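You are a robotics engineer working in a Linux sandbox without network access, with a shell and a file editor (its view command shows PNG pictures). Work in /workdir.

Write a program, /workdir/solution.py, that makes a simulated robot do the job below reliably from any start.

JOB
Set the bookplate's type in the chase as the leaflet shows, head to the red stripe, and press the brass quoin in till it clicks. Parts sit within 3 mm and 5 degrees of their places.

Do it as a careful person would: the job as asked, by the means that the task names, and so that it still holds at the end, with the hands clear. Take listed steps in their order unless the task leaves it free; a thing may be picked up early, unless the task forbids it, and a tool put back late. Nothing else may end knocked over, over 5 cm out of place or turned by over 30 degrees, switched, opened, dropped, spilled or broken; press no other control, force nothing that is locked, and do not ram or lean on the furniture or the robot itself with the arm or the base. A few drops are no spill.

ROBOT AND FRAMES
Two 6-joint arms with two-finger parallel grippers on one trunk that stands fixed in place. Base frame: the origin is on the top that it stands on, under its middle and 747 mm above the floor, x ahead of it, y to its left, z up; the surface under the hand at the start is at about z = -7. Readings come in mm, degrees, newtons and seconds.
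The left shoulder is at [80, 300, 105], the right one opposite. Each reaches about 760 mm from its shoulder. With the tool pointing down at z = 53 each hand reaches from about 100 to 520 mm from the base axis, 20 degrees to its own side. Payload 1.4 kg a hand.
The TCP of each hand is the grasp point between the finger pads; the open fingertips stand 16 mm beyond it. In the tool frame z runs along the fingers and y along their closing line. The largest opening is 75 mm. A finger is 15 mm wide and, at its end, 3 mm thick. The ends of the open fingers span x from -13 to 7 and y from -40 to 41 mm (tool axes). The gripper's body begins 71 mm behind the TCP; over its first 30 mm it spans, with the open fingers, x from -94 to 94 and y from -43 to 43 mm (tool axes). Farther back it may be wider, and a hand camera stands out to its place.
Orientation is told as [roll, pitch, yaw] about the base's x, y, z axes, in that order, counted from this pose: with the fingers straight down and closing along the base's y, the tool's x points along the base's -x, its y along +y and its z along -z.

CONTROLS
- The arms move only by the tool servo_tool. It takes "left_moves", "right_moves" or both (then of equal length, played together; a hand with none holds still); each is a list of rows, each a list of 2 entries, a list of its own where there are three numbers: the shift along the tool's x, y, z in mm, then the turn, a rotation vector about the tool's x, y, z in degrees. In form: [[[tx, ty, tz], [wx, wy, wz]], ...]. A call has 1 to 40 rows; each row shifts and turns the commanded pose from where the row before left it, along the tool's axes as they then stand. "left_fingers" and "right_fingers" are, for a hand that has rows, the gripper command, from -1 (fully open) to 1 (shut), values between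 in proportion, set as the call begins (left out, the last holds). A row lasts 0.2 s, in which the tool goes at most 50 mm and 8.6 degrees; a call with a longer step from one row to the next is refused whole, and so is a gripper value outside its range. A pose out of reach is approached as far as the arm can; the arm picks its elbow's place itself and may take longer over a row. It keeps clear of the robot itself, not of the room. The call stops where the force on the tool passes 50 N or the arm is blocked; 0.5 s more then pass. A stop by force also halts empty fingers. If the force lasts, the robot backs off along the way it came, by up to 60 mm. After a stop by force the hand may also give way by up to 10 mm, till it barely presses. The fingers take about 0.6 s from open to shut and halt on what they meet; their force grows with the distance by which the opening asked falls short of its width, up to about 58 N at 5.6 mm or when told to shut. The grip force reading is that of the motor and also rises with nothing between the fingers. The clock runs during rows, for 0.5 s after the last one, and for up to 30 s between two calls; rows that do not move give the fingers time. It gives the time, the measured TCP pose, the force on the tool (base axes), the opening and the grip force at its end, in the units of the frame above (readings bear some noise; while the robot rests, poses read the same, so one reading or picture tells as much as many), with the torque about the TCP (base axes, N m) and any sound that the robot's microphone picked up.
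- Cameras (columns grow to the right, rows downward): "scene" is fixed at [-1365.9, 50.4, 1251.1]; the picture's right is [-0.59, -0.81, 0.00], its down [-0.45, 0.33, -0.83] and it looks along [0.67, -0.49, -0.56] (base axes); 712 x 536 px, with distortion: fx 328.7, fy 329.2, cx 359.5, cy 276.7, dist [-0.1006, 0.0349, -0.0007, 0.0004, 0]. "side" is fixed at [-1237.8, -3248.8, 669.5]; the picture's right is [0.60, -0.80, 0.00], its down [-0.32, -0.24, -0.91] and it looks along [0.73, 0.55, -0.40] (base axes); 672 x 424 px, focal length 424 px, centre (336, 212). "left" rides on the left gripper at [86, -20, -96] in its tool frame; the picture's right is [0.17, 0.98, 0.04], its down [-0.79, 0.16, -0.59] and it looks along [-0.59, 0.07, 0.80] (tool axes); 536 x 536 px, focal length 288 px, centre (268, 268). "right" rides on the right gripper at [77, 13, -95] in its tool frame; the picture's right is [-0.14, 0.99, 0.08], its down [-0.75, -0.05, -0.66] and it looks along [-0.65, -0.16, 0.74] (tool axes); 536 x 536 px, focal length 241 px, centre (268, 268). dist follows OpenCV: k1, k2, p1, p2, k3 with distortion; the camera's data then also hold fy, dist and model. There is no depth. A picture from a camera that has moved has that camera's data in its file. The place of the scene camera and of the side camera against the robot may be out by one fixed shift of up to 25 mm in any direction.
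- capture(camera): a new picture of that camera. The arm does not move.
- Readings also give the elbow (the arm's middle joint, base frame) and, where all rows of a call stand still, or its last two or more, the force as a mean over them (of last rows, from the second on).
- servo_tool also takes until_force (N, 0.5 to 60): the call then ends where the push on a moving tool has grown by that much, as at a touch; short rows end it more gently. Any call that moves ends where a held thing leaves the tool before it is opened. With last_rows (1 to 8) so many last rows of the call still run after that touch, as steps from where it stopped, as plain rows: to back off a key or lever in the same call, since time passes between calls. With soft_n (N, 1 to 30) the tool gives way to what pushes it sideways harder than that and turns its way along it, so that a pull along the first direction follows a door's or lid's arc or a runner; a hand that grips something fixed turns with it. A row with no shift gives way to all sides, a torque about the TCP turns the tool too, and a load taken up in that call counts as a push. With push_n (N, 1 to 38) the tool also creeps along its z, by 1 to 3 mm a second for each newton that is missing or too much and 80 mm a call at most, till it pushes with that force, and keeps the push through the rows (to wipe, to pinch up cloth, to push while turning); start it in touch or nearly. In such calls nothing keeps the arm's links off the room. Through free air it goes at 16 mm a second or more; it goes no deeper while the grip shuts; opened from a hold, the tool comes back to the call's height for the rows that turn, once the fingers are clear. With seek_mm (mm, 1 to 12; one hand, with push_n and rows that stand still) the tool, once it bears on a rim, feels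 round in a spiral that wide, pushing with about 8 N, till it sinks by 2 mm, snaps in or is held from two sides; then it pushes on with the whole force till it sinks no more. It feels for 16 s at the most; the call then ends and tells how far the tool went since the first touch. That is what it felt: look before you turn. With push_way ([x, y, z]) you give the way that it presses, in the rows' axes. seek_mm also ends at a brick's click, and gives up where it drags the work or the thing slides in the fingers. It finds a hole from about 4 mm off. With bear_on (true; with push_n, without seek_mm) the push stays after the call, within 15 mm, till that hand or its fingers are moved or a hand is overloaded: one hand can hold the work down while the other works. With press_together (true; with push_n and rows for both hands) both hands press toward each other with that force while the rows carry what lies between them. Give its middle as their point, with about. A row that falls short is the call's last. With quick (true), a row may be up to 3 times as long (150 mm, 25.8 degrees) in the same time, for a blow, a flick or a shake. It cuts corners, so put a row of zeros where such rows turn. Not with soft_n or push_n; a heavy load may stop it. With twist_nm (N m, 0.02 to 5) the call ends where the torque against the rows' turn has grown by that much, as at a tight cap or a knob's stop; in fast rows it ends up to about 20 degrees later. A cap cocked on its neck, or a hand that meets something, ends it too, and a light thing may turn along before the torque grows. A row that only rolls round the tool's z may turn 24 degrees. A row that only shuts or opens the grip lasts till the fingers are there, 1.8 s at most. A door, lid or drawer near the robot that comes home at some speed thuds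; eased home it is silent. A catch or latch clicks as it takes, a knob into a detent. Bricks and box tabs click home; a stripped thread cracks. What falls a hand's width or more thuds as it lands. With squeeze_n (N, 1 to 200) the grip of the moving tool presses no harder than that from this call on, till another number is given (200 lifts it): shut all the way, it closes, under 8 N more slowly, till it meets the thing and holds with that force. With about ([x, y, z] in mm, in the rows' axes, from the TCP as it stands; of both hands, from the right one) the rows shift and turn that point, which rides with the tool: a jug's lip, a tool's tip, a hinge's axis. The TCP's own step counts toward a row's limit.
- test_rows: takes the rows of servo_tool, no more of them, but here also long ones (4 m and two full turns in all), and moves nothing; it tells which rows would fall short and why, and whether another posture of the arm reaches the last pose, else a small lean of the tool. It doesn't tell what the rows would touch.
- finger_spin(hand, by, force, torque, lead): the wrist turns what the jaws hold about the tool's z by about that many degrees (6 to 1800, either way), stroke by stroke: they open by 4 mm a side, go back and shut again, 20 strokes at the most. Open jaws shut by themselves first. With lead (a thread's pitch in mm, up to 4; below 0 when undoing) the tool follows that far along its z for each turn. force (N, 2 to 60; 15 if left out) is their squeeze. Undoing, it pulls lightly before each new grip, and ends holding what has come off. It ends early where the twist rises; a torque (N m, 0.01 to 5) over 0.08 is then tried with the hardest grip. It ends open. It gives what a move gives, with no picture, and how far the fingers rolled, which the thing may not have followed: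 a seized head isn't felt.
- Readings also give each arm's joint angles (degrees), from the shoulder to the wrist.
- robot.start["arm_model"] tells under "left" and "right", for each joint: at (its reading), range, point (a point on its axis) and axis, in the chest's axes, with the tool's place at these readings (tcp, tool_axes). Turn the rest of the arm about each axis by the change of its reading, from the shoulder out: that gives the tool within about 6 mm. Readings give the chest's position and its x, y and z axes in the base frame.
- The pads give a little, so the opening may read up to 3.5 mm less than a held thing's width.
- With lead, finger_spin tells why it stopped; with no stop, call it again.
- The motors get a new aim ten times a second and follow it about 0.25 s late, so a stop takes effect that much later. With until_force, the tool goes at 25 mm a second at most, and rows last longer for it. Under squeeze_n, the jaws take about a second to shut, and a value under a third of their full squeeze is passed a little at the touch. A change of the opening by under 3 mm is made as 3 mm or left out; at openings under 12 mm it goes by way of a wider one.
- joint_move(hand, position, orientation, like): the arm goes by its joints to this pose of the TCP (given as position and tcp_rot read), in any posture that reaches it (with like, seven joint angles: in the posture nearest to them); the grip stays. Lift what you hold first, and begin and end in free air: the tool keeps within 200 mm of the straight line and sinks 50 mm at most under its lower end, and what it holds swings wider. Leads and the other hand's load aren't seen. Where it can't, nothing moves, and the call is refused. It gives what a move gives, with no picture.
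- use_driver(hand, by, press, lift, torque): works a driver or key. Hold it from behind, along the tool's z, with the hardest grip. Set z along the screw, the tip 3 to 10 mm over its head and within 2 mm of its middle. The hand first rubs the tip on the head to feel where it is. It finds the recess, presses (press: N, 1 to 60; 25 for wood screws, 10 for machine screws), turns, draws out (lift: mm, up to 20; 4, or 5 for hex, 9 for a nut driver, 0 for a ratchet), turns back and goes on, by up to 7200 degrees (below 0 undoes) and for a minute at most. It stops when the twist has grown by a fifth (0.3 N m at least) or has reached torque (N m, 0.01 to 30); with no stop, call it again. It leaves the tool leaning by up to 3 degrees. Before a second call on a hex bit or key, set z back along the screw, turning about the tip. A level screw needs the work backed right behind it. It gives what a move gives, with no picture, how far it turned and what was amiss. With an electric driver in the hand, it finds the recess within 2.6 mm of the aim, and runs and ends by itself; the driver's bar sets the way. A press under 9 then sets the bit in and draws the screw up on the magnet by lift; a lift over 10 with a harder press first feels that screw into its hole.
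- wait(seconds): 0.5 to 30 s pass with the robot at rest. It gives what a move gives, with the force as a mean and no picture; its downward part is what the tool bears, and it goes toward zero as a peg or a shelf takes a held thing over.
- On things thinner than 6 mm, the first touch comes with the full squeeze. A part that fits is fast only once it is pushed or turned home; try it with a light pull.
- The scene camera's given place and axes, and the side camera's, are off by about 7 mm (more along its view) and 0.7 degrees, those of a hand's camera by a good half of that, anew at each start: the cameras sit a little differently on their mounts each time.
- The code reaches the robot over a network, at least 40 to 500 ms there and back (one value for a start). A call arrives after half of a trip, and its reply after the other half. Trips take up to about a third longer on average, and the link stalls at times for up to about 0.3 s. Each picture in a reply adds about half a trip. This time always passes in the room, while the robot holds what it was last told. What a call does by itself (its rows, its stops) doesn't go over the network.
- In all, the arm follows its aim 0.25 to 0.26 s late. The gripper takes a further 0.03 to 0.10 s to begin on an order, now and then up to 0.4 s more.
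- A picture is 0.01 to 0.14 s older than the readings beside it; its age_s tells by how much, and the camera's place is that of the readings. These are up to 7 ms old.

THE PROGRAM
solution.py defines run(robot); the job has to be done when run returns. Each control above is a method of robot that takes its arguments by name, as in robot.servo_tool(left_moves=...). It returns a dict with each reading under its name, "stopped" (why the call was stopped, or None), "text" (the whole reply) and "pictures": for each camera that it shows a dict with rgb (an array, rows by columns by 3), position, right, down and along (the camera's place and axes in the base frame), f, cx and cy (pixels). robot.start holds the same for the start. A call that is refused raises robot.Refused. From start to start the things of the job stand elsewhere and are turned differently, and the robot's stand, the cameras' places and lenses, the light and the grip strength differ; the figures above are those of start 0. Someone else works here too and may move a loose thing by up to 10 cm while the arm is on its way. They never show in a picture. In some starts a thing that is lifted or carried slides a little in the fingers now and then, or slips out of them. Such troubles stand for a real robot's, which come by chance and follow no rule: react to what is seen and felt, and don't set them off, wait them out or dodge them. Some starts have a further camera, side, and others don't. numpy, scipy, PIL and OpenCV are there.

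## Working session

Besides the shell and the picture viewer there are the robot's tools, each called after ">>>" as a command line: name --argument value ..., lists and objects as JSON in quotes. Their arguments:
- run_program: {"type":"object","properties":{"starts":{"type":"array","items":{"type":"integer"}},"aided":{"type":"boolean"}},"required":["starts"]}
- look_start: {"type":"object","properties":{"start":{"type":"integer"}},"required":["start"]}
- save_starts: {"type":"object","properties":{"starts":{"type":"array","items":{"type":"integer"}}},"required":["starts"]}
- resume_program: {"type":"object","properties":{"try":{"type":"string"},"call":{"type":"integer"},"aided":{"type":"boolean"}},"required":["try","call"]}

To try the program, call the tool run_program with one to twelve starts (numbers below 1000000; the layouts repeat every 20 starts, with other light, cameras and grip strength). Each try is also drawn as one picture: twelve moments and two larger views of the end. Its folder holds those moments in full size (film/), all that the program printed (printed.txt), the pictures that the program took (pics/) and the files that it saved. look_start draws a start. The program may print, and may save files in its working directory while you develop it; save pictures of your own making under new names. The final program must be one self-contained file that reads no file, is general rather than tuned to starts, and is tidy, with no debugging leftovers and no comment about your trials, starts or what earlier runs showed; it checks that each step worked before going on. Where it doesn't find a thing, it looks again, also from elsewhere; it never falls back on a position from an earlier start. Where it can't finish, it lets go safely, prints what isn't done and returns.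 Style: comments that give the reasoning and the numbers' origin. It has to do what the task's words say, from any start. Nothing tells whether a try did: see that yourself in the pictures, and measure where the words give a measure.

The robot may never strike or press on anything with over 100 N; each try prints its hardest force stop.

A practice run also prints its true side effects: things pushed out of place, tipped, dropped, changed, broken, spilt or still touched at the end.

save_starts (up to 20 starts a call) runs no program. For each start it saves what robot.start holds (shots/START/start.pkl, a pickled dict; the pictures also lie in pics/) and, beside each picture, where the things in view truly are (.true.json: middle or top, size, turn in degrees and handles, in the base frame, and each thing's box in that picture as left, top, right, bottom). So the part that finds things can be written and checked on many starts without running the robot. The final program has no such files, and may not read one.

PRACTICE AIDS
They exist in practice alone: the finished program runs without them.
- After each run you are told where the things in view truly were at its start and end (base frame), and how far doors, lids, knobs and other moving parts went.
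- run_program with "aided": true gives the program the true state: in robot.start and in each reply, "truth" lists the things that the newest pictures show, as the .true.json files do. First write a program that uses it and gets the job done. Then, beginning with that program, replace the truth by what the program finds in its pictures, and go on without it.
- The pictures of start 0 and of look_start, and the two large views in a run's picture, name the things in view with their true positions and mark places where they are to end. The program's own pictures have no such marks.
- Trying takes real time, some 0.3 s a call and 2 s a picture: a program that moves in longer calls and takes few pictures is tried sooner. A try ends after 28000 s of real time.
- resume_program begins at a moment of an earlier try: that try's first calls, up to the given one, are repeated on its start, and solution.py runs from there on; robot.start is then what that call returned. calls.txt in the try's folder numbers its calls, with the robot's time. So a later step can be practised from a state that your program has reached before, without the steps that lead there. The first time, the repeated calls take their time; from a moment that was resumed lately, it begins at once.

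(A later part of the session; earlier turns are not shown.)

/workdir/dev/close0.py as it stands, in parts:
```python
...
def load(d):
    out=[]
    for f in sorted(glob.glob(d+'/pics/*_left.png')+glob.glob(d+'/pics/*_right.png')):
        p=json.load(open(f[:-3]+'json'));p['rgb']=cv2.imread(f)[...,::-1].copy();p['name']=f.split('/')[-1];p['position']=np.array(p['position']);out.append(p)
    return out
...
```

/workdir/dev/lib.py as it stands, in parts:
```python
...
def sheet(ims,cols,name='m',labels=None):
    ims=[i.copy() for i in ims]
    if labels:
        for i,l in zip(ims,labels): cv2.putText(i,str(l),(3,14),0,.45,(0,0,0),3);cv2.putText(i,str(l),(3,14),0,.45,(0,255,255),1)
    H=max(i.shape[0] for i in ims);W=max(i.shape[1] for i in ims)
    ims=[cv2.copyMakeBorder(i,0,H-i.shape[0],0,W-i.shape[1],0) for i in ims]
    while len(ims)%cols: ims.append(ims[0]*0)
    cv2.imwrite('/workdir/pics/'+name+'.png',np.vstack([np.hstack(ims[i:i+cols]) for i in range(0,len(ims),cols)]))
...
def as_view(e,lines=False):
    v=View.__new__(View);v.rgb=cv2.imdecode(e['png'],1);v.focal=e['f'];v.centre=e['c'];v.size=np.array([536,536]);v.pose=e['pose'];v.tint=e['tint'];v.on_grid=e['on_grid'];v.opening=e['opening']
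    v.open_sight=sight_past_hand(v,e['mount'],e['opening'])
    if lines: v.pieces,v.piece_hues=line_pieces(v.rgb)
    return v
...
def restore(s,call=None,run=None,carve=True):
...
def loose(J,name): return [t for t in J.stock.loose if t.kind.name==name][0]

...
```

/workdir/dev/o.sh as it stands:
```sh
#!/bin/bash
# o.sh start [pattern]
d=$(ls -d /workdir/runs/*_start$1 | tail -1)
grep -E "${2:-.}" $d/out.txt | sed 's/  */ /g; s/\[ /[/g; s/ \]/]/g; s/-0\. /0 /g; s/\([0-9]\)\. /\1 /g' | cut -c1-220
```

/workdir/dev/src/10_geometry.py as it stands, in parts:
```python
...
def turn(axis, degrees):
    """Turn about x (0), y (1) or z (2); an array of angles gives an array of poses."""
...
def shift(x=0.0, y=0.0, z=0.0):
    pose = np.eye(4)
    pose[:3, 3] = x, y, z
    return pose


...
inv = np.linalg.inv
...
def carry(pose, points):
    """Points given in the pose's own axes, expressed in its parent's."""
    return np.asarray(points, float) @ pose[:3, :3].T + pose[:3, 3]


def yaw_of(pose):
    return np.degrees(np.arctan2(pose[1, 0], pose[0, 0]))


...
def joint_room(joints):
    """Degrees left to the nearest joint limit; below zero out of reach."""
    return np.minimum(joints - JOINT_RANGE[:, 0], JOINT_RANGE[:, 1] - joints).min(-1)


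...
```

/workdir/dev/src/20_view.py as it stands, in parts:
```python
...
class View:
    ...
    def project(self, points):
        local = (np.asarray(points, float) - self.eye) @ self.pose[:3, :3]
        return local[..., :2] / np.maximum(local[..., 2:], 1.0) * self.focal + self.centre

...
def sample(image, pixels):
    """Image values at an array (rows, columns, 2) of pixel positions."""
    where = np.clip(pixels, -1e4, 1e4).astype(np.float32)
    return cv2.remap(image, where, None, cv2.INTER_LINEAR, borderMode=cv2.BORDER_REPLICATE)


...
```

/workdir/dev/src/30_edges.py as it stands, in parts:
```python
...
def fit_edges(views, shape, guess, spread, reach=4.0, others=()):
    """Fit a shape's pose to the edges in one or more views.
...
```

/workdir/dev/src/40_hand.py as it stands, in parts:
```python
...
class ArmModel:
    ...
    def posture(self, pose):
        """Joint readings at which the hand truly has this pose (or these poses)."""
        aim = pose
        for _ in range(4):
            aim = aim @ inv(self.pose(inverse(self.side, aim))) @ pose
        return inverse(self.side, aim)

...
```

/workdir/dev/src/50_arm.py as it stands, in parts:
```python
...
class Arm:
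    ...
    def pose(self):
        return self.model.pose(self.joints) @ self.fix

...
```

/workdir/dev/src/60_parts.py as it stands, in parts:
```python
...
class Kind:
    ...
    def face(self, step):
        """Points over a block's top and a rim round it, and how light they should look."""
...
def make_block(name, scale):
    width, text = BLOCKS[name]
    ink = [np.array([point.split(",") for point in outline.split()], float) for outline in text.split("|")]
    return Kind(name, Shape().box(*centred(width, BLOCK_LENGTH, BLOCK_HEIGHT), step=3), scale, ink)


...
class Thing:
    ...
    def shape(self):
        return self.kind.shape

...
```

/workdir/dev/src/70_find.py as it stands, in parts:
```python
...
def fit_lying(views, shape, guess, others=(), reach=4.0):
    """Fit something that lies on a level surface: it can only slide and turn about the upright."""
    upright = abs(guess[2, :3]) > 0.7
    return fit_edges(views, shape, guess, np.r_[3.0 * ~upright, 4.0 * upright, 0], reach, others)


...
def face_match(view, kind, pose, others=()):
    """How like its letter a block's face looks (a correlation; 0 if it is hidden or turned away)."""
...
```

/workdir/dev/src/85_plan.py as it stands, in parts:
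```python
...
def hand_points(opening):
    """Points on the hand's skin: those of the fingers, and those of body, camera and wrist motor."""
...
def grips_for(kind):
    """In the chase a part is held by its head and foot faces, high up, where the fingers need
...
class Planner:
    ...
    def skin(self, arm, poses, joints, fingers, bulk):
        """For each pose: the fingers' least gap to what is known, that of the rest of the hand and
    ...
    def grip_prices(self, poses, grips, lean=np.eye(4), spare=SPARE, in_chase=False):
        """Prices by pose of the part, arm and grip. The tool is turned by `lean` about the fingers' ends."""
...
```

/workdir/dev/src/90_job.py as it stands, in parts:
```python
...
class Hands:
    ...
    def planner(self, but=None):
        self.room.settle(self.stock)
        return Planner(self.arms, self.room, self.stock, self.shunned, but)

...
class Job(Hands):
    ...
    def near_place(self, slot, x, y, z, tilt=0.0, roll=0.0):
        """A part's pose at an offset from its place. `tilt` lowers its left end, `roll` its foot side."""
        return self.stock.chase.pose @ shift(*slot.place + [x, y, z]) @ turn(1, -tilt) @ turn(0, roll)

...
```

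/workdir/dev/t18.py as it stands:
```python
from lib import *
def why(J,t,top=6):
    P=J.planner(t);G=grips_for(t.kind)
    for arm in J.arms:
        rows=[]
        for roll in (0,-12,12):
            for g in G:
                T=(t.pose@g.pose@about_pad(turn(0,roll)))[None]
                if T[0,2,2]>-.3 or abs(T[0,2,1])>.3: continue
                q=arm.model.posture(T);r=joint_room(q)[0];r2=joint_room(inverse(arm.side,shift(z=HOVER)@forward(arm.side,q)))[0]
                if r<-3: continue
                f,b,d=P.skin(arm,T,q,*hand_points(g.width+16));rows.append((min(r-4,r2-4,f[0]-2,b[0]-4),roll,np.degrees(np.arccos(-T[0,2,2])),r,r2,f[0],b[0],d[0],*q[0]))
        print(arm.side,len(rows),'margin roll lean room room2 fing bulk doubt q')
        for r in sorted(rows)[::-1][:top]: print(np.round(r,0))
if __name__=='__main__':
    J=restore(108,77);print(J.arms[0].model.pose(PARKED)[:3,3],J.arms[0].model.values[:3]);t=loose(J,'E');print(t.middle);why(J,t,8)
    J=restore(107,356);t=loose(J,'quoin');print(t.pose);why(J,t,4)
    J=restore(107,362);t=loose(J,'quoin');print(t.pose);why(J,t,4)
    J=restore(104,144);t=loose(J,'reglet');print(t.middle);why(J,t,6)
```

```bash
cd /workdir/dev; cat src/30_edges.py; sed -n 1,110p src/20_view.py
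```

```text
# ======================================================================================
# Wire models and how they are fitted to a picture's edges
# ======================================================================================

class Shape:
    """Edges cut into short pieces, with the solid boxes that can hide them.

    A row of `pieces` holds five vectors: middle, half length, the normals of the two faces
    that meet there (seen if one of them is), and the way to the darker side (zero: unknown).
    """

    def __init__(self):
        self.pieces = np.zeros((0, 5, 3))
        self.boxes = np.zeros((0, 2, 3))

    def line(self, a, b, faces=((0, 0, 1), (0, 0, 1)), dark=(0, 0, 0), step=4.0):
        a, b = np.array(a, float), np.array(b, float)
        count = max(1, round(norm(b - a) / step))
        rows = np.zeros((count, 5, 3))
        rows[:, 0] = a + np.outer((np.arange(count) + 0.5) / count, b - a)
        rows[:, 1:] = (b - a) / count / 2, *faces, dark
        self.pieces = np.concatenate([self.pieces, rows])
        return self

    def solid(self, low, high):
        self.boxes = np.concatenate([self.boxes, [[low, high]]])
        return self

    def box(self, low, high, step=4.0):
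        ends, unit = np.array([low, high], float), np.eye(3)
        for along, (m, n) in itertools.product(range(3), itertools.product((0, 1), repeat=2)):
            i, j = (along + 1) % 3, (along + 2) % 3
            edge = ends.copy()
            edge[:, i], edge[:, j] = ends[m, i], ends[n, j]
            self.line(*edge, faces=(unit[i] * (2 * m - 1), unit[j] * (2 * n - 1)), step=step)
        return self.solid(low, high)

    def scaled(self, factor):
        other = Shape()
        other.pieces, other.boxes = self.pieces.copy(), self.boxes * factor
        other.pieces[:, :2] *= factor
        return other


def hidden_by(boxes, pose, points, eye):
    """Which points the boxes (in `pose`) hide from the eye. The boxes are shrunk by 0.2 mm
    so that they do not hide their own edges."""
    back = inv(pose)
    start = carry(back, points)[:, None]
    way = carry(back, eye) - start + 1e-9
    one, other = (boxes[:, 0] + 0.2 - start) / way, (boxes[:, 1] - 0.2 - start) / way
    enters, leaves = np.minimum(one, other).max(2), np.maximum(one, other).min(2)
    return ((enters < leaves) & (leaves > 0) & (enters < 1)).any(1)


def visible_pieces(view, shape, pose, others=()):
    """The shape's pieces that this view shows; `others` are (shape, pose) that may hide them."""
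    sight = carry(inv(pose), view.eye) - shape.pieces[:, 0]
    facing = np.einsum("nfk,nk->nf", shape.pieces[:, 2:4], sight) / norm(sight)[:, None]
    pieces = shape.pieces[facing.max(1) > 0.08]
    points = carry(pose, pieces[:, 0])
    seen = view.shows(points)
    for solid, place in ((shape, pose), *others):
        seen &= ~hidden_by(solid.boxes, place, points, view.eye)
    return pieces[seen]


def edge_candidates(view, pieces, pose, reach):
    """Across each piece, the four clearest edges within `reach` pixels.
    Gives the pieces' pixels, their normals, the edges' offsets and their clearness (0 to 1)."""
    middle = view.project(carry(pose, pieces[:, 0]))
    half = view.project(carry(pose, pieces[:, 0] + pieces[:, 1])) - middle
    normal = half[:, ::-1] * [1, -1] / np.maximum(norm(half), 1e-6)[:, None]
    across, along = np.arange(-reach - 2, reach + 2.1, 0.5), np.linspace(-0.8, 0.8, 5)
    spots = (middle[:, None, None] + along[:, None, None] * half[:, None, None]
             + across[:, None] * normal[:, None, None])
    profile = sample(view.rgb, spots.reshape(len(pieces), -1, 2)).reshape(len(pieces), 5, -1, 3).mean(1)
    slope = 2 * ndimage.gaussian_filter1d(profile, 1.3, axis=1, order=1, mode="nearest")
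    steepness = norm(slope) / np.sqrt(3)
    darker = np.sign(((view.project(carry(pose, pieces[:, 0] + pieces[:, 4])) - middle) * normal).sum(1))
    contrast = steepness / (profile.mean(2) + 25)
    # A slope of 1.5 % a pixel stands clear of the grain. Sharpening leaves weaker false
    # edges two pixels beside a strong one; the second factor takes those down.
    clear = contrast**2 / (contrast**2 + 0.015**2)
    clear *= (steepness / (ndimage.maximum_filter1d(steepness, 11, axis=1) + 1e-6)) ** 2
    clear *= slope.sum(2) * darker[:, None] <= 0
    before, here, after = steepness[:, :-2], steepness[:, 1:-1], steepness[:, 2:]
    clear = clear[:, 1:-1] * ((here > before) & (here >= after))
    offset = across[1:-1] + 0.25 * np.clip((after - before) / np.maximum(2 * here - before - after, 1e-6), -1, 1)
    best = np.argsort(-clear, axis=1)[:, :4]
    return middle, normal, np.take_along_axis(offset, best, 1), np.take_along_axis(clear, best, 1)


class Fit:
    """A fitted pose and size factor, the share of the edge pieces that found an edge, and their number."""

    def __init__(self, pose, size, score, count):
        self.pose, self.size, self.score, self.count = pose, size, score, count


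def fit_edges(views, shape, guess, spread, reach=4.0, others=()):
    """Fit a shape's pose to the edges in one or more views.

    `spread` tells how far the guess may be out: shifts and turns in the shape's own axes,
    then the size (0.01 is 1 %). Each piece is drawn to all edges near it, the more the
    nearer, within a window that narrows; so a wrong edge beside the right one does no harm.
    """
    spread = np.maximum(np.asarray(spread, float), 1e-5)
    state, score, count = np.zeros(7), 0.0, 0

    def posed(vector):
        return guess @ from_vector(vector) @ np.diag([1 + vector[6]] * 3 + [1])

    for window in (reach, min(reach, 2.0)):
        pose, found = posed(state), []
        for view in views:
            pieces = visible_pieces(view, shape, pose, others)
            if len(pieces):
                middle, normal, offset, clear = edge_candidates(view, pieces, pose, window)
                slopes = [((view.project(carry(posed(state + 1e-3 * unit), pieces[:, 0])) - middle) * normal).sum(1)
                          for unit in np.eye(7)]
                found.append((np.transpose(slopes) * 1e3, offset, clear))
        if not found:
            return Fit(guess, 1.0, 0.0, 0)
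        slopes, offset, clear = (np.concatenate(column) for column in zip(*found))
        step = np.zeros(7)
        for width in np.geomspace(0.6 * window, 0.45, 12):
            pull = clear * np.exp(-0.5 * ((offset - (slopes @ step)[:, None]) / width) ** 2)
            pull /= (pull.sum(1, keepdims=True) + 0.25) * width**2  # 0.25: the odds that the edge is not there
            step = np.linalg.solve((slopes.T * pull.sum(1)) @ slopes + np.diag(spread**-2.0),
                                   slopes.T @ (pull * offset).sum(1) - state / spread**2)
        state = state + step
        hits = (clear * np.exp(-0.5 * ((offset - (slopes @ step)[:, None]) / 0.7) ** 2)).max(1)
        score, count = hits.mean(), len(hits)
    return Fit(guess @ from_vector(state), 1 + state[6], score, count)


def edge_field(rgb, blur, knee):
    """Edges as vectors of twice their normal's angle, so that light-to-dark and dark-to-light
    add up. Their length levels off at 1 beyond a slope of `knee` (share of the brightness a pixel)."""
    levels = cv2.GaussianBlur(np.log(rgb.astype(np.float32) + 20), (0, 0), blur)
    gx, gy = cv2.Sobel(levels, -1, 1, 0) / 8, cv2.Sobel(levels, -1, 0, 1) / 8
    xx, yy, xy = (gx * gx).mean(2), (gy * gy).mean(2), (gx * gy).mean(2)
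    return np.dstack([xx - yy, 2 * xy]) / np.sqrt((xx + yy + 1e-9) * (xx + yy + knee**2))[..., None]


def search_edges(views, shape, guess, spans, others=()):
    """Of the poses round a guess, the one whose edges match the views best. `spans` tells how far
    to go each way: shifts (in steps of 1 mm) and turns (of 1.5 mm at the shape's ends), in its own axes."""
    shown = [(view, pieces) for view in views if len(pieces := visible_pieces(view, shape, guess, others)) > 5]
    steps = np.repeat([1.0, np.degrees(1.5 / abs(shape.pieces[:, 0]).max())], 3)
    ticks = [np.arange(-n, n + 1) * step for n, step in zip(np.ceil(spans / steps), steps)]
    shifts = np.array(list(itertools.product(*ticks[:3]))) @ guess[:3, :3].T
    best = (0.0, guess)
    for turns in itertools.product(*ticks[3:]):
        pose = guess @ from_vector((0, 0, 0) + turns)
        match = -0.05 * norm(shifts)  # where the edges leave it open, stay near the guess
        for view, pieces in shown:
            points = carry(pose, pieces[:, 0])
            along = view.project(points + pieces[:, 1] @ pose[:3, :3].T) - view.project(points)
            twice = 2 * np.arctan2(along[:, 0], -along[:, 1])
            found = sample(view.edges, view.project(points + shifts[:, None]))
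            match += (found * np.c_[np.cos(twice), np.sin(twice)]).sum((1, 2))
        if match.max() > best[0]:
            best = (match.max(), shift(*shifts[match.argmax()]) @ pose)
    return best[1]


def edge_match(views, fields, pieces, poses):
    """For each of many poses: how well those pieces that face the views run along their edge fields."""
    points, halves, *normals = pieces[:, :4].swapaxes(0, 1)[:, None] @ poses[:, :3, :3].swapaxes(1, 2)
    points += poses[:, None, :3, 3]
    total, count = 0.0, len(pieces) / 2
    for view, field in zip(views, fields):
        seen = view.shows(points) & ((normals * (view.eye - points)).sum(3).max(0) > 0)
        pixels = view.project(points)
        across = (view.project(points + halves) - pixels) @ [1j, -1]
        total += ((sample(field, pixels) @ [1, -1j] * np.exp(2j * np.angle(across))).real * seen).sum(1)
        count += seen.sum(1)
    return total / count


# ======================================================================================
# Pictures, and the cutting mat's grid as a measuring target
# ======================================================================================

# The grey mat is ruled in 13 by 19 cells over 680 by 960 mm (measured against the arms' travel).
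GRID_PITCH = np.array([680 / 13, 960 / 19])
GRID_HEIGHT = 0.6  # things stand this much lower than the ruling seems to lie


class View:
    """One picture. `pose` is the camera's (x right, y down, z along) in the world."""

    def __init__(self, picture):
        self.rgb = np.ascontiguousarray(picture["rgb"], np.uint8)
        self.focal = float(picture["f"])
        self.centre = np.array([picture["cx"], picture["cy"]], float) - 0.5  # counted in pixel middles
        self.size = np.array(self.rgb.shape[1::-1])
        u, _, v = np.linalg.svd(np.c_[picture["right"], picture["down"], picture["along"]])
        self.told_pose = shift(*picture["position"])
        self.told_pose[:3, :3] = u @ v
        self.pose = self.told_pose
        self.open_sight = np.ones(self.rgb.shape[:2], np.uint8)  # 0 where the own hand hides the room
        self.tint = np.zeros(2)  # the hue in which this camera shows the grey mat
        self.pieces, self.piece_hues = line_pieces(self.rgb)
        self.on_grid = False

    @property
    def eye(self):
        return self.pose[:3, 3]

    def edges(self):
        return edge_field(self.rgb, 1.0, 0.04)

    def yellow(self):
        """High on bare wood and low on both the black and the red ink, even where that gleams."""
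        return self.rgb @ np.float32([0, 1, -0.5])

    def project(self, points):
        local = (np.asarray(points, float) - self.eye) @ self.pose[:3, :3]
        return local[..., :2] / np.maximum(local[..., 2:], 1.0) * self.focal + self.centre

    def rays(self, pixels):
        """Directions in the camera's own axes."""
        slope = (np.asarray(pixels, float) - self.centre) / self.focal
        return np.concatenate([slope, np.ones(slope.shape[:-1] + (1,))], -1)

    def on_plane(self, pixels, height):
        rays = self.rays(pixels) @ self.pose[:3, :3].T
        return self.eye + rays * ((height - self.eye[2]) / np.minimum(rays[..., 2:], -1e-3))

    def shows(self, points, border=3):
        """Which points lie inside the picture and are not behind the own hand."""
        pixels = self.project(points)
        inside = ((pixels > border) & (pixels < self.size - 1 - border)).all(-1)
        index = np.clip(np.round(pixels), 0, self.size - 1).astype(int)
        return inside & (self.open_sight[index[..., 1], index[..., 0]] > 0)


def sample(image, pixels):
    """Image values at an array (rows, columns, 2) of pixel positions."""
    where = np.clip(pixels, -1e4, 1e4).astype(np.float32)
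    return cv2.remap(image, where, None, cv2.INTER_LINEAR, borderMode=cv2.BORDER_REPLICATE)


def hue(rgb):
    """Red against green and green against blue, as logarithms: these hardly change with the light."""
    levels = np.log(np.float32(rgb) + 12)
    return levels[..., :2] - levels[..., 1:]


def ridge_points(rgb):
    """Pixels on thin light lines with the same ground to either side: mask, exact places, normals."""
    grey = cv2.GaussianBlur(np.log(rgb.mean(2, dtype=np.float32) + 20), (0, 0), 1.1)
    first, second = np.float32([[-0.5, 0, 0.5]]), np.float32([[1, -2, 1]])
    gx, gy, xx, yy = (cv2.filter2D(grey, -1, k) for k in (first, first.T, second, second.T))
    xy = cv2.filter2D(gx, -1, first.T)
    a, b = (cv2.GaussianBlur(v, (0, 0), 1.0) for v in (yy - xx, -2 * xy))
    angle = 0.5 * np.arctan2(b, a)
    nx, ny = np.cos(angle), np.sin(angle)
    bend = -(xx * nx * nx + 2 * xy * nx * ny + yy * ny * ny)
    to_crest = (gx * nx + gy * ny) / np.maximum(bend, 1e-6)
    pixels, normal = np.dstack(np.indices(grey.shape)[::-1]), np.dstack([nx, ny])
    one, other = sample(grey, pixels - 3.5 * normal), sample(grey, pixels + 3.5 * normal)
    rise = grey - np.maximum(one, other)
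    # The thresholds lie just over the grain; the lines are 3 to 20 % lighter than the mat.
    mask = ((bend > 0.003) & (abs(to_crest) < 0.7) & (rise > 0.012)
            & (abs(one - other) < 0.03 + 0.5 * rise) & (np.hypot(a, b) > 0.0015))
    mask[:4] = mask[-4:] = mask[:, :4] = mask[:, -4:] = False
    return mask, pixels + to_crest[..., None] * normal, angle


def line_pieces(rgb):
    """Straight pieces of thin light lines, as (count, 2 ends, 2) pixels, and their hues."""
    mask, places, angle = ridge_points(rgb)
    runs = []
    for direction in np.arange(8) * np.pi / 8:
        alike = mask & (np.cos(2 * (angle - direction)) > 0.72)
        _, labels, stats, _ = cv2.connectedComponentsWithStats(alike.astype(np.uint8))
        for label in 1 + np.nonzero(stats[1:, 4] >= 12)[0]:
            x, y, w, h = stats[label, :4]
            rows, columns = np.nonzero(labels[y:y + h, x:x + w] == label)
            runs.append((rows + y, columns + x))
    used = np.zeros(mask.shape, bool)
    pieces, colours = [], []
    for run in sorted(runs, key=lambda r: -len(r[0])):
        if used[run].mean() > 0.3:
            continue
        middle = places[run].mean(0)
```

```bash
cd /workdir/dev; cat > t25.py <<'E'
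from lib import *
D=pickle.load(open('/tmp/sx.pkl','rb'))
def ev(view,kind,pose,blur=1.5,fb=1.,flank=1,rim=1.):
    points,one=kind.face(0.5)
    found=cv2.GaussianBlur(sample(view.yellow,view.project(carry(pose,points))),(0,0),fb)
    one=cv2.GaussianBlur(one,(0,0),blur)
    both,odd=(one+one[::-1,::-1])/2,(one-one[::-1,::-1])/2
    x,y=points[...,0],points[...,1]
    gy,gx=np.gradient(both)
    terms=[odd]+[a*b for a in (both,gx,gy,1) for b in (1+0*x,x,y)]+[*np.gradient(gx),np.gradient(gy)[0]]
    s=carry(inv(pose),view.eye)
    if flank: terms+=[abs(gx*s[0]+gy*s[1]),np.hypot(gx,gy)]
    m=(abs(points[...,:2])<kind.size[:2]/2-rim).all(2)
    c=np.linalg.lstsq(np.dstack(terms)[m],found[m],rcond=None)[0]
    return c[0]/c[1]
V=[(s,run,n,as_view(e),make_block(n,e['scale']),p,d) for s,run,n,e,p,d in D]
V=[(s,run,n,v,k,[fit_lying([v],k.shape,q,reach=3).pose for q in (p,p@turn(2,180))],d) for s,run,n,v,k,p,d in V]
for kw in ({},dict(flank=0),dict(blur=2.2,fb=2),dict(blur=1,fb=.5),dict(rim=0),dict(rim=2)):
    print(kw)
    for nn in 'SX':
        a=np.array([[ev(v,k,P[0],**kw),-ev(v,k,P[1],**kw)] for s,run,n,v,k,P,d in V if n==nn and d<210])
        print(nn,len(a),a.mean(0),a.std(0),np.sort(a.ravel())[:8])
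E
python3 t25.py
```

```text
{}
S 61 [0.69 0.69] [0.5 0.5] [-0.41 -0.4  -0.36 -0.34 -0.15 -0.11 -0.08 -0.07]
X 46 [0.54 0.55] [0.39 0.32] [-1.59 -0.99  0.17  0.18  0.21  0.21  0.23  0.23]
{'flank': 0}
S 61 [0.95 0.95] [0.7 0.7] [-0.51 -0.5  -0.43 -0.41 -0.21 -0.17 -0.15 -0.12]
X 46 [0.6 0.6] [0.38 0.32] [-1.4  -0.89  0.19  0.2   0.22  0.23  0.25  0.25]
{'blur': 2.2, 'fb': 2}
S 61 [0.71 0.7 ] [0.63 0.64] [-0.72 -0.7  -0.54 -0.54 -0.29 -0.26 -0.22 -0.21]
X 46 [0.55 0.56] [0.48 0.4 ] [-2.36 -1.7   0.21  0.22  0.22  0.23  0.25  0.26]
{'blur': 1, 'fb': 0.5}
S 61 [0.65 0.65] [0.41 0.41] [-0.28 -0.27 -0.1  -0.09 -0.07 -0.04 -0.01  0.04]
X 46 [0.47 0.48] [0.37 0.31] [-1.28 -0.67  0.04  0.05  0.11  0.12  0.15  0.15]
{'rim': 0}
S 61 [0.72 0.71] [0.57 0.57] [-0.7  -0.7  -0.31 -0.29 -0.28 -0.26 -0.25 -0.19]
X 46 [0.65 0.65] [0.31 0.3 ] [-0.18  0.11  0.11  0.12  0.12  0.12  0.15  0.16]
{'rim': 2}
S 61 [0.76 0.77] [0.7 0.7] [-0.59 -0.57 -0.39 -0.38 -0.33 -0.31 -0.3  -0.29]
X 46 [0.46 0.48] [0.59 0.46] [-3.17 -2.2   0.08  0.09  0.12  0.12  0.23  0.24]
```

```bash
cd /workdir/dev; cat > t26.py <<'E'
from lib import *
D=pickle.load(open('/tmp/sx.pkl','rb'))
IM=[];F=[];az=[];N=[]
for s,run,n,e,p,d in D:
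    if n!='S' or d>200: continue
    v=as_view(e);k=make_block(n,e['scale']);p=fit_lying([v],k.shape,p,reach=3).pose
    pts,one=make_block(n,1).face(.2)
    f=sample(v.yellow,v.project(carry(p,pts*e['scale'])));lo,hi=np.percentile(f,[15,90]);f=(f-lo)/(hi-lo)
    F.append(f);q=carry(inv(p),v.eye);az.append(q[:2]/q[2]);IM.append(sample(v.rgb,v.project(carry(p,pts*e['scale'])))[::-1,:,::-1]);N.append(f'{s} {d:.0f}')
F=np.array(F);az=np.array(az)
A=np.c_[np.ones(len(az)),az];c=np.linalg.lstsq(A,F.reshape(len(F),-1),rcond=None)[0].reshape(3,*F.shape[1:])
g=lambda x:cv2.cvtColor(np.uint8(np.clip(x,0,1)*255)[::-1],8)
one=cv2.GaussianBlur(one,(0,0),2)
ex=[g(c[0]),g(one),g(.5+(c[0]-c[0][::-1,::-1])),g(.5+one-one[::-1,::-1])]
sheet([cv2.resize(x,None,fx=2.5,fy=2.5) for x in ex],4,'m2');sheet(IM[::2][:30],10,labels=N[::2])
a,b=cv2.imread('../pics/m2.png'),cv2.imread('../pics/m.png');w=min(a.shape[1],b.shape[1]);cv2.imwrite('../pics/m.png',np.vstack([a[:,:w],b[:,:w]]))
E
python3 t26.py && echo ok
```

```text
ok
```

View /workdir/pics/m.png

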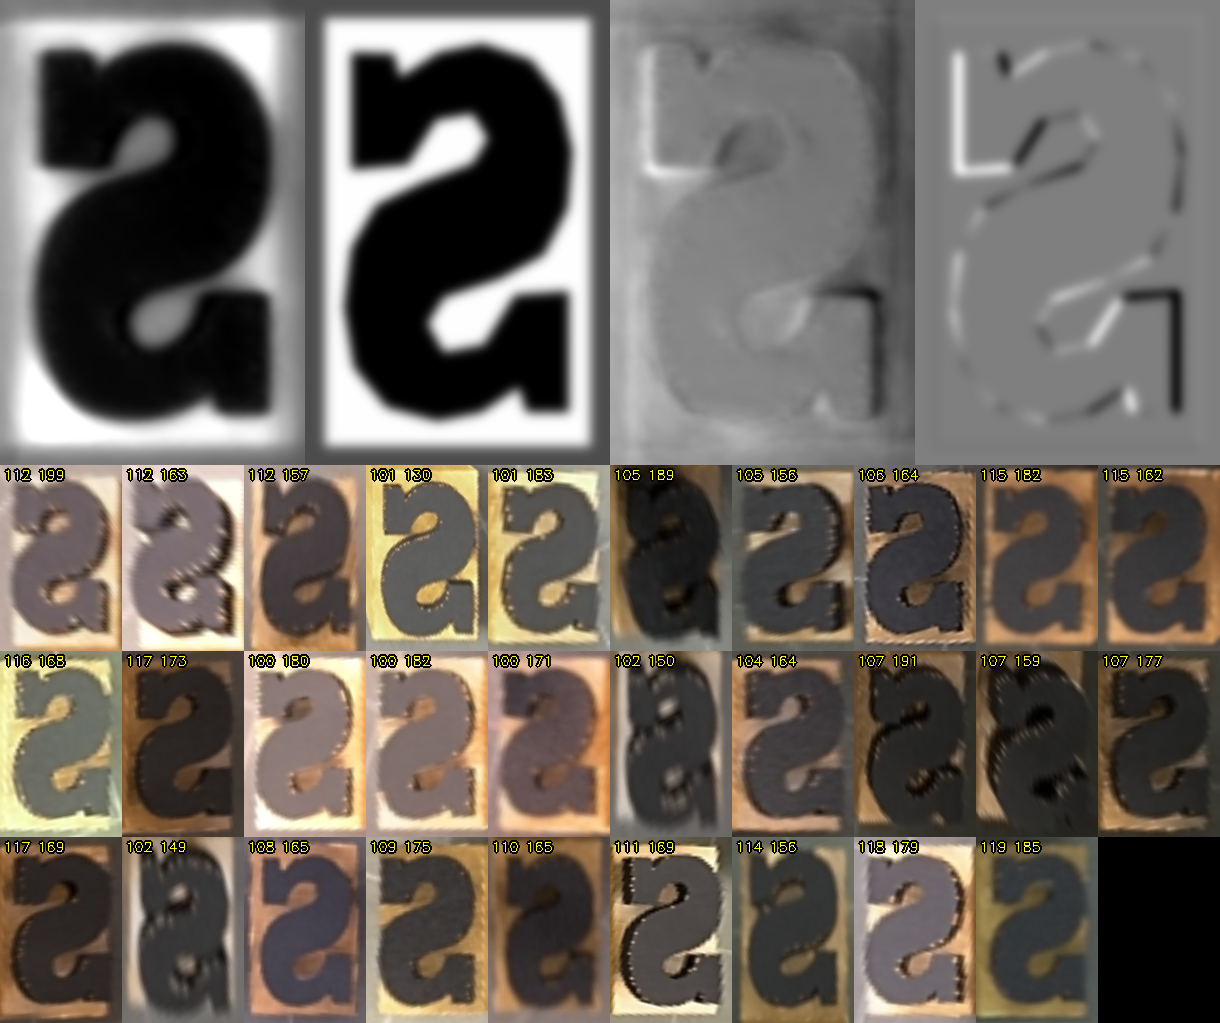

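```bash
cd /workdir/dev; cat > t25.py <<'E'
from lib import *
D=pickle.load(open('/tmp/sx.pkl','rb'))
def ev(view,kind,pose,blur=1.,fb=.5,H=1.,rim=.5,step=.3):
    points,one=kind.face(step)
    found=cv2.GaussianBlur(sample(view.yellow,view.project(carry(pose,points))),(0,0),fb)
    s=carry(inv(pose),view.eye);s=s[:2]/(s[2]-22)/step*H
    f=lambda a:cv2.GaussianBlur(np.min([ndimage.shift(a,t*s[::-1],order=1,mode='nearest') for t in np.linspace(-1,1,7)],0),(0,0),blur)
    ink=np.where((abs(points[...,:2])<kind.size[:2]/2-.7).all(2),one,1)
    a,b=f(ink),f(ink[::-1,::-1])
    both,odd=(a+b)/2,(a-b)/2
    x,y=points[...,0],points[...,1]
    gy,gx=np.gradient(both)
    terms=[odd]+[a*b for a in (both,gx,gy,1) for b in (1+0*x,x,y)]+[*np.gradient(gx),np.gradient(gy)[0]]
    terms+=[abs(gx*s[0]+gy*s[1]),np.hypot(gx,gy)]
    m=(abs(points[...,:2]-s*step)<kind.size[:2]/2-rim).all(2)
    c=np.linalg.lstsq(np.dstack(terms)[m],found[m],rcond=None)[0]
    return c[0]/c[1]
V=[(s,run,n,as_view(e),make_block(n,e['scale']),p,d) for s,run,n,e,p,d in D]
V=[(s,run,n,v,k,[fit_lying([v],k.shape,q,reach=3) for q in (p,p@turn(2,180))],d) for s,run,n,v,k,p,d in V]
for nn in 'SX':
    a=np.array([[P[0].score-P[1].score,face_match(v,k,P[0].pose)-face_match(v,k,P[1].pose)] for s,run,n,v,k,P,d in V if n==nn and d<210]);a=np.c_[a,a.sum(1),a@[1,2]]*100;print(a.mean(0),a.std(0),np.sort(a,0)[:5].T)
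    a=np.array([np.subtract(*[fit_edges([v],k.shape,q.pose,[1,1,1,2,2,2,0],1.5).score for q in P]) for s,run,n,v,k,P,d in V if n==nn and d<210])*100;print(a.mean(),a.std(),np.sort(a)[:6])
for kw in ({},dict(blur=2),dict(blur=2,H=.7),dict(blur=1.5,rim=1)):
    print(kw)
    for nn in 'SX':
        a=np.array([ev(v,k,P[1].pose,**kw)*-1 for s,run,n,v,k,P,d in V if n==nn and d<210])
        print(nn,len(a),a.mean(0),a.std(0),np.sort(a.ravel())[:8])
E
python3 t25.py
```

```text
[2.68 0.95 3.63 4.58] [1.9  0.79 1.96 2.31] [[-0.71 -0.71 -0.62 -0.4  -0.33]
 [-0.83 -0.78 -0.45 -0.37 -0.3 ]
 [-0.64  0.66  1.08  1.12  1.23]
 [-0.56  0.29  0.84  1.    1.5 ]]
2.4428493791006036 1.727178973957798 [-0.68 -0.67 -0.55 -0.46 -0.3  -0.13]
[11.28  3.33 14.61 17.95] [3.13 2.07 4.57 6.37] [[ 0.06  5.19  5.86  6.89  7.82]
 [-0.33 -0.09  0.31  0.41  0.74]
 [ 0.81  6.67  7.7   9.29  9.33]
 [ 1.55  8.16  9.54 10.58 10.76]]
10.633662804083466 3.247261543851442 [0.86 3.67 4.59 5.92 6.62 7.04]
{}
S 61 0.694257214477637 0.478934047538848 [-0.41 -0.35 -0.2  -0.19 -0.13  0.02  0.13  0.22]
X 46 0.7344439213563456 0.2064785270771538 [-0.06  0.46  0.49  0.49  0.49  0.52  0.54  0.58]
{'blur': 2}
S 61 0.9453100069138076 0.7345001408226324 [-0.55 -0.53 -0.44 -0.27 -0.21 -0.18  0.11  0.2 ]
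X 46 0.9656406374363276 0.29557561285875134 [-0.22  0.48  0.52  0.53  0.6   0.64  0.73  0.8 ]
{'blur': 2, 'H': 0.7}
S 61 0.8986916099009254 0.6116575931419524 [-0.87 -0.49 -0.36 -0.09 -0.05 -0.01  0.25  0.32]
X 46 0.8882603262886483 0.29118903585057776 [-0.43  0.42  0.45  0.46  0.55  0.71  0.72  0.72]
{'blur': 1.5, 'rim': 1}
S 61 0.8073344713110862 0.6041697634338105 [-0.35 -0.35 -0.3  -0.25 -0.12  0.13  0.18  0.21]
X 46 0.8267314961324452 0.2661279967565161 [-0.32  0.44  0.5   0.52  0.57  0.59  0.63  0.64]
```

```bash
cd /workdir/dev; bash o.sh 113 | tail -32; echo; bash o.sh 114 | tail -24; cat ed.py
```

```text
501 1050 gone []
501 1050 forme star -2.1 0.9 -0 (0.0) X -1.9 1.2 1 (0.0) E -1.1 0.8 -2 (0.0) star 0.1 0.1 -0 (0.0) reglet -3.3 3.7 1 (0.0) I -2.5 0.9 -1 (0.0) R -2.1 1.3 -1 (0.0) B -1.6 1.1 -3 (0.0) I -1.5 1.0 0 (0.0) L -1.6 0.6 2 (0.0)
501 1050 stock 1.06 quoin:0.78[0 1 0.] missing ['S'] lumps 5
504 1062 route 15.13 2.18
507 1074 gone []
507 1074 forme star -2.1 0.9 -0 (0.0) X -1.9 1.2 1 (0.0) E -1.1 0.8 -2 (0.0) star 0.1 0.1 -0 (0.0) reglet -3.3 3.7 1 (0.0) I -2.5 0.9 -1 (0.0) R -2.1 1.3 -1 (0.0) B -1.6 1.1 -3 (0.0) I -1.5 1.0 0 (0.0) L -1.6 0.6 2 (0.0)
507 1074 stock 1.06 quoin:0.78[0 1 0.] missing ['S'] lumps 5
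511 1090 gone []
511 1090 forme star -2.1 0.9 -0 (0.0) X -1.9 1.2 1 (0.0) E -1.1 0.8 -2 (0.0) star 0.1 0.1 -0 (0.0) reglet -3.3 3.7 1 (0.0) I -2.5 0.9 -1 (0.0) R -2.1 1.3 -1 (0.0) B -1.6 1.1 -3 (0.0) I -1.5 1.0 0 (0.0) L -1.6 0.6 2 (0.0)
511 1090 stock 1.06 quoin:0.78[0 1 0.] missing ['S'] lumps 5
516 1106 gone []
516 1106 chase True [0.9 -1.2 1.4 0.3 0.1 0.] 0.67
516 1106 forme star -1.2 -0.2 0 (0.8) X -0.5 0.1 -0 (0.6) E -0.5 0.1 0 (0.6) star -0.4 0.2 0 (0.7) reglet -0.9 0.4 0 (0.8) I -0.6 -1.1 0 (0.4) R -0.2 -0.6 -0 (0.5) B 0.0 -0.5 -0 (0.5) I -0.0 -0.6 -1 (0.5) L 0.2 -0.5 0 (0
516 1106 stock 1.06 quoin:0.78[0 1 0.] S:0.57 missing [] lumps 5
516 1106 Trouble no way was found to take the quoin ['advance', 'bring_on', 'plan', 'next_step', 'cheapest']
523 1137 gone []
523 1137 chase True [-0.8 0.5 1.8 -0.4 0.5 -0.1] 0.79
523 1137 chase True [1.1 -0.9 -0.6 -0.4 -1.1 0.6] 0.67
523 1137 forme star -0.5 0.2 -0 (0.6) X -0.0 0.2 0 (0.6) E -1.0 -0.1 -0 (0.6) star -0.4 -0.3 -0 (0.6) reglet -0.9 0.4 0 (0.0) S -0.7 0.2 -1 (0.6) I -0.6 -1.1 0 (0.0) R -0.2 -0.6 -0 (0.0) B 0.0 -0.5 -0 (0.0) I -0.0 -0.6 -
523 1137 stock 1.06 quoin:0.78[0 1 0.] missing [] lumps 5
523 1137 Trouble no way was found to take the quoin ['advance', 'bring_on', 'plan', 'next_step', 'cheapest']
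530 1158 gone []
530 1158 chase True [-0.8 0.9 0.4 0.5 0.8 -0.5] 0.82
530 1158 chase True [1.7 -0.1 0.5 -0.5 -1.2 0.8] 0.71
530 1158 chase True [-1.5 -1.6 -2.2 0.6 0.9 -0.8] 0.7
530 1158 forme star -0.2 0.6 -1 (0.7) X -1.0 -0.0 -0 (0.8) E -0.8 -0.1 -0 (0.7) star -0.1 0.5 0 (0.7) reglet -0.9 0.4 0 (0.0) S -0.4 0.9 -0 (0.6) I -0.2 0.2 0 (0.5) R -0.6 -1.6 -1 (0.4) B 0.0 -0.5 -0 (0.0) I -0.0 -0.6 -1
530 1158 stock 1.06 quoin:0.78[0 1 0.] missing [] lumps 5
530 1158 Trouble no way was found to take the quoin ['advance', 'bring_on', 'plan', 'next_step', 'cheapest']
537 1176 gone []
537 1176 forme star -0.2 0.6 -1 (0.0) X -1.0 -0.0 -0 (0.0) E -0.8 -0.1 -0 (0.0) star -0.1 0.5 0 (0.0) reglet -0.9 0.4 0 (0.0) S -0.4 0.9 -0 (0.0) I -0.2 0.2 0 (0.0) R -0.6 -1.6 -1 (0.0) B 0.0 -0.5 -0 (0.0) I -0.0 -0.6 -1
537 1176 stock 1.06 quoin:0.78[0 1 0.] missing [] lumps 5
537 1176 Trouble no way was found to take the quoin ['advance', 'bring_on', 'plan', 'next_step', 'cheapest']

438 747 at [3.2 -2.9 21.3 9.5 -4 0.4] lag [0.4 -0.2 -0.4]
442 752 at [-0.6 -2.9 8 10.2 -0.9 0.6] lag [-1.9 -0.5 0.9]
446 758 at [-0.6 -4.9 0.3 0.9 -0.2 0.1] lag [-1 -1.9 -2.5]
450 763 forme S -0.6 -0.4 0 (0.6) I -0.5 -0.4 -0 (0.5) R -0.5 -0.4 -0 (0.6) B -0.5 -0.3 0 (0.6) I -0.5 -0.3 0 (0.6) L -0.5 -0.4 -0 (0.7) bar -0.9 -5.1 -0 (0.9)
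450 763 push bar left 5 0.19
458 778 pushed [-0.8 1.7 -0.4] [0.24 0.61 0.16]
462 783 forme S -0.2 0.0 -1 (0.6) I -0.3 -0.3 0 (0.5) R -0.1 -0.3 -0 (0.6) B 0.2 -0.3 0 (0.6) I 0.2 -0.3 -0 (0.5) L 0.2 -0.4 0 (0.7) bar -0.1 -0.2 -0 (0.7)
462 783 Trouble no way was found to take the quoin ['advance', 'bring_on', 'plan', 'next_step', 'cheapest']
470 805 gone []
470 805 forme star -0.9 0.1 -0 (0.8) X -0.9 -0.3 -0 (0.7) E -0.2 -0.1 -0 (0.7) star -0.8 -0.2 0 (0.8) reglet -0.8 0.2 0 (1.0) S -0.6 -0.3 0 (0.7) I -0.9 -0.3 -0 (0.6) R -0.4 -0.3 -0 (0.7) B -0.4 -0.2 -1 (0.6) I -0.2 -0.2
470 805 stock 0.97 quoin:0.65[0 1 -0.] missing [] lumps 6
470 805 Trouble no way was found to take the quoin ['advance', 'bring_on', 'plan', 'next_step', 'cheapest']
478 831 gone []
478 831 forme star -0.8 -0.2 0 (0.8) X -0.6 -0.3 0 (0.7) E -0.6 -0.0 -0 (0.7) star -0.6 -0.0 0 (0.8) reglet -0.7 -0.7 0 (0.6) S -0.7 0.2 -0 (0.7) I -1.0 -0.1 -0 (0.6) R -0.7 -0.0 -0 (0.6) B -0.7 -0.0 0 (0.6) I -0.6 0.0 0
478 831 stock 0.97 quoin:0.65[0 1 -0.] missing [] lumps 6
478 831 Trouble no way was found to take the quoin ['advance', 'bring_on', 'plan', 'next_step', 'cheapest']
486 853 gone []
486 853 forme star -1.1 -0.2 1 (0.7) X -0.7 -0.2 0 (0.6) E -0.7 -0.1 0 (0.6) star -0.4 -0.2 0 (0.8) reglet -0.7 0.7 0 (0.8) S -0.9 -0.5 0 (0.7) I -0.9 -0.5 0 (0.6) R -0.7 -0.5 -0 (0.7) B -0.5 -0.5 0 (0.6) I -0.4 -0.5 -0 
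486 853 stock 0.97 quoin:0.65[0 1 -0.] missing [] lumps 6
486 853 Trouble no way was found to take the quoin ['advance', 'bring_on', 'plan', 'next_step', 'cheapest']
493 873 gone []
493 873 forme star -0.8 -0.1 0 (0.7) X -0.4 -0.0 -0 (0.7) E -0.4 -0.0 -0 (0.7) star -0.7 -0.1 -0 (0.8) reglet -0.9 0.5 -0 (0.9) S -0.7 -0.1 0 (0.7) I -0.6 -0.1 -1 (0.6) R -0.6 -0.1 -0 (0.7) B -0.8 -0.1 0 (0.6) I -0.4 -0.
493 873 stock 0.97 quoin:0.65[0 1 -0.] missing [] lumps 6
493 873 Trouble no way was found to take the quoin ['advance', 'bring_on', 'plan', 'next_step', 'cheapest']
import glob
def _f(key): return glob.glob(f'/workdir/dev/src/{key}*')[0]
def sub(key,old,new):
    p=_f(key);s=open(p).read();assert s.count(old)==1,(key,s.count(old),old[:60]);open(p,'w').write(s.replace(old,new))
def span(key,a,b,new):
    p=_f(key);s=open(p).read();assert s.count(a)==1,(key,s.count(a),a);i=s.index(a);j=s.index(b,i+1) if b else len(s);open(p,'w').write(s[:i]+new+s[j:])
```

```bash
cd /workdir/dev; bash o.sh 113 'Trouble|strang|stock|plan|gone' | head -40; cat > t27.py <<'E'
from t18 import *
for s,c in ((113,450),(114,462)):
    J=restore(s,c);t=loose(J,'quoin');P=J.planner(t);G=grips_for(t.kind);slot=J.stock.slots[-1]
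    print(s,'chase',J.stock.chase.pose[:3,3],yaw_of(J.stock.chase.pose),'lumps',np.array(J.stock.lumps)[:,:2].tolist())
    goals=[J.near_place(slot,0,0,0),J.near_place(slot,3,-5,20,6,0)]
    fs=np.array([g.for_setting for g in G])
    print('goal',P.grip_prices(goals,G,in_chase=True)[...,fs])
    print('take',P.grip_prices([t.pose],G).min(2));why(J,t,3)
    for arm in J.arms:
        for g in G[:6]:
            T=(goals[0]@g.pose)[None];q=arm.model.posture(T);print(arm.side,q[0].round(),joint_room(q),P.skin(arm,T,q,*hand_points(g.width+16)))
E
python3 t27.py
```

```text
 34 67 stock 1.06 quoin:0.78[0 1 0.] missing [] lumps 3
 34 67 plan star right 1.2 take 0.41 goal 0 0 16.0
 55 124 plan X left 1.95 take 0.22 [210 150.] 0 0 16.0
 71 158 plan X right 0.63 take 0.27 goal 0 0 16.0
 94 199 plan E right 0.41 take 0.11 goal 0 0 16.0
114 230 plan star left 0.85 take 0.31 goal 0 0 16.0
139 272 plan reglet right 1.1 take 0.73 goal 0 0 16.0
184 349 plan S right 2.47 take 1.37 goal 0 0 16.0
207 391 plan I left 0.94 take 0.24 goal 0 0 16.0
228 429 plan R left 1.82 take 0.14 [280 210.] 0 0 16.0
243 456 plan R left 0.6 take 0.17 goal 0 0 16.0
264 492 plan B left 0.83 take 0.24 goal 0 0 16.0
286 526 plan I right 3.62 take 1.5 [310 -180.] 0 0 16.0
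303 560 plan I right 0.49 take 0.07 goal 0 0 16.0
325 594 plan L left 1.57 take 0.85 goal 0 0 16.0
346 633 plan bar right 1.64 take 0.21 [170 -10.] 0 0 16.0
362 670 plan bar left 0.32 take 0.07 goal 0 0 16.0
408 746 Trouble no way was found to take the quoin ['advance', 'bring_on', 'plan', 'next_step', 'cheapest']
415 763 gone []
415 763 stock 1.06 quoin:0.78[0 1 0.] missing [] lumps 3
415 763 Trouble no way was found to take the quoin ['advance', 'bring_on', 'plan', 'next_step', 'cheapest']
422 784 gone []
422 784 stock 1.06 quoin:0.78[0 1 0.] missing ['S'] lumps 3
455 865 gone []
455 865 stock 1.06 quoin:0.78[0 1 0.] missing ['S'] lumps 3
460 900 gone []
460 900 stock 1.06 quoin:0.78[0 1 0.] missing ['S'] lumps 4
465 916 gone []
465 916 stock 1.06 quoin:0.78[0 1 0.] missing ['S'] lumps 3
467 923 gone []
467 923 stock 1.06 quoin:0.78[0 1 0.] missing ['S'] lumps 3
473 946 gone []
473 946 stock 1.06 quoin:0.78[0 1 0.] missing ['S'] lumps 4
477 961 gone []
477 961 stock 1.06 quoin:0.78[0 1 0.] missing ['S'] lumps 5
481 976 gone []
481 976 stock 1.06 quoin:0.78[0 1 0.] missing ['S'] lumps 5
485 986 gone []
485 986 stock 1.06 quoin:0.78[0 1 0.] missing ['S'] lumps 5
489 998 gone []
113 chase [375.97  -3.61   0.08] -174.4115543023939 lumps [[-60.0, 347.0], [132.0, -580.0], [345.0, -580.0]]
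goal [[[ inf  inf  inf 0.24  inf  inf]
  [ inf  inf  inf  inf  inf  inf]]

 [[ inf  inf  inf  inf  inf  inf]
  [ inf  inf  inf  inf  inf  inf]]]
take [[ inf 0.66]]
left 63 margin roll lean room room2 fing bulk doubt q
[-280.    0.    0.   -3.   -8.    5. -276.    1.  -62.   78.   14.   90.   -2.   59.]
[-296.   12.   12.   -1.   -1.   -1. -292.    0.  -60.   78.   14.   80.   -9.   58.]
[-338.   12.   14.   -1.   -1. -336. -301.    0.  -62.   77.   14.   77.   -3.   59.]
right 96 margin roll lean room room2 fing bulk doubt q
[  5.   0.   0.  31.  20.   7.  77.   3.  -6.  10. 119.  56.  -2.  85.]
[  5.   0.   0.  31.  20.   7.  77.   4. -22.  12. 117.  56.  -2. -79.]
[  4.   0.   7.  30.  19.   6.  68.   4. -26.  15. 115.  57.   5. -75.]
left [ -41.   29.   84.   76.   -8. -129.] [-12.17] (array([1.87]), array([67.54]), array([0.64], dtype=float32))
left [ -44.   24.   93.   67.   -2. -126.] [-8.95] (array([1.85]), array([68.28]), array([0.15], dtype=float32))
left [ -47.   20.  101.   58.    4. -123.] [-6.12] (array([1.99]), array([60.57]), array([0.01], dtype=float32))
left [-37.  31.  82.  64.   3.  47.] [23.15] (array([1.85]), array([67.54]), array([0.], dtype=float32))
left [-35.  37.  73.  73.  -2.  45.] [14.4] (array([1.85]), array([68.3]), array([0.01], dtype=float32))
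left [-33.  45.  62.  82.  -7.  43.] [4.57] (array([2.01]), array([60.6]), array([0.25], dtype=float32))
right [ 50.  45.  60.  86.   3. 132.] [-15.41] (array([1.87]), array([67.54]), array([0.64], dtype=float32))
right [ 52.  38.  72.  74.  -3. 130.] [-12.77] (array([1.85]), array([68.28]), array([0.15], dtype=float32))
right [ 55.  32.  83.  64.  -9. 128.] [-10.57] (array([1.99]), array([60.57]), array([0.01], dtype=float32))
right [ 47.  48.  54.  76.  -7. -44.] [10.77] (array([1.85]), array([67.54]), array([0.], dtype=float32))
right [ 45.  59.  34.  91.  -2. -43.] [-4.12] (array([1.85]), array([68.3]), array([0.01], dtype=float32))
right [ 43.  71.  14. 106.   3. -41.] [-18.51] (array([2.01]), array([60.6]), array([0.24], dtype=float32))
114 chase [374.68 -60.03   0.36] 179.51784665183104 lumps [[177.0, -466.0], [333.0, 305.0], [276.0, -487.0], [-42.0, 50.0], [33.0, 593.0], [-12.0, -433.0]]
goal [[[ inf  inf  inf 0.96  inf  inf]
  [ inf  inf  inf 0.23  inf  inf]]

 [[ inf  inf  inf  inf  inf  inf]
  [ inf  inf  inf  inf  inf  inf]]]
take [[ inf 0.44]]
left 69 margin roll lean room room2 fing bulk doubt q
[ -5.  12.  25.  -1.  -1.  -2.  11.   3. -45.  76.  14.  69. -12.   6.]
[ -5.  12.  19.  -1.  -1.  -1.   7.   2. -44.  77.  14.  76. -13.   6.]
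[ -5.   0.  30.  -1.  -1.   2.   6.   1. -48.  76.  14.  63.   3.   9.]
right 82 margin roll lean room room2 fing bulk doubt q
[  3.   0.   8.  25.  14.   5.  57.   1.  12.  41.  73.  62.  -4. -53.]
[  2.   0.   0.  17.   6.   6.  72.   1.  10.  47.  64.  70.   2. -51.]
[  2.   0.  15.  32.  22.   4.  41.   1.  14.  37.  80.  55. -10. -55.]
left [ -46.   40.   70.   80.   -8. -134.] [-17.08] (array([1.67]), array([67.83]), array([0.82], dtype=float32))
left [ -48.   34.   80.   70.   -2. -131.] [-14.23] (array([1.67]), array([68.59]), array([0.16], dtype=float32))
left [ -51.   29.   89.   60.    4. -129.] [-11.8] (array([1.87]), array([65.52]), array([0.02], dtype=float32))
left [-42.  42.  65.  70.   3.  43.] [17.08] (array([1.74]), array([67.87]), array([0.], dtype=float32))
left [-40.  50.  52.  81.  -2.  41.] [5.95] (array([1.67]), array([68.54]), array([0.04], dtype=float32))
left [-38.  63.  30.  97.  -7.  39.] [-9.63] (array([1.81]), array([65.51]), array([0.31], dtype=float32))
right [ 44.  33.  80.  74.   8. 134.] [-16.87] (array([1.67]), array([67.83]), array([0.82], dtype=float32))
right [ 46.  28.  90.  64.   3. 131.] [-13.88] (array([1.67]), array([68.59]), array([0.16], dtype=float32))
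right [ 49.  23.  98.  55.  -3. 128.] [-11.29] (array([1.87]), array([65.52]), array([0.02], dtype=float32))
right [ 41.  35.  77.  63.  -3. -43.] [23.77] (array([1.74]), array([67.87]), array([0.], dtype=float32))
right [ 38.  42.  66.  73.   2. -41.] [14.17] (array([1.67]), array([68.54]), array([0.04], dtype=float32))
right [ 36.  51.  53.  84.   7. -39.] [3.] (array([1.81]), array([65.51]), array([0.31], dtype=float32))
```

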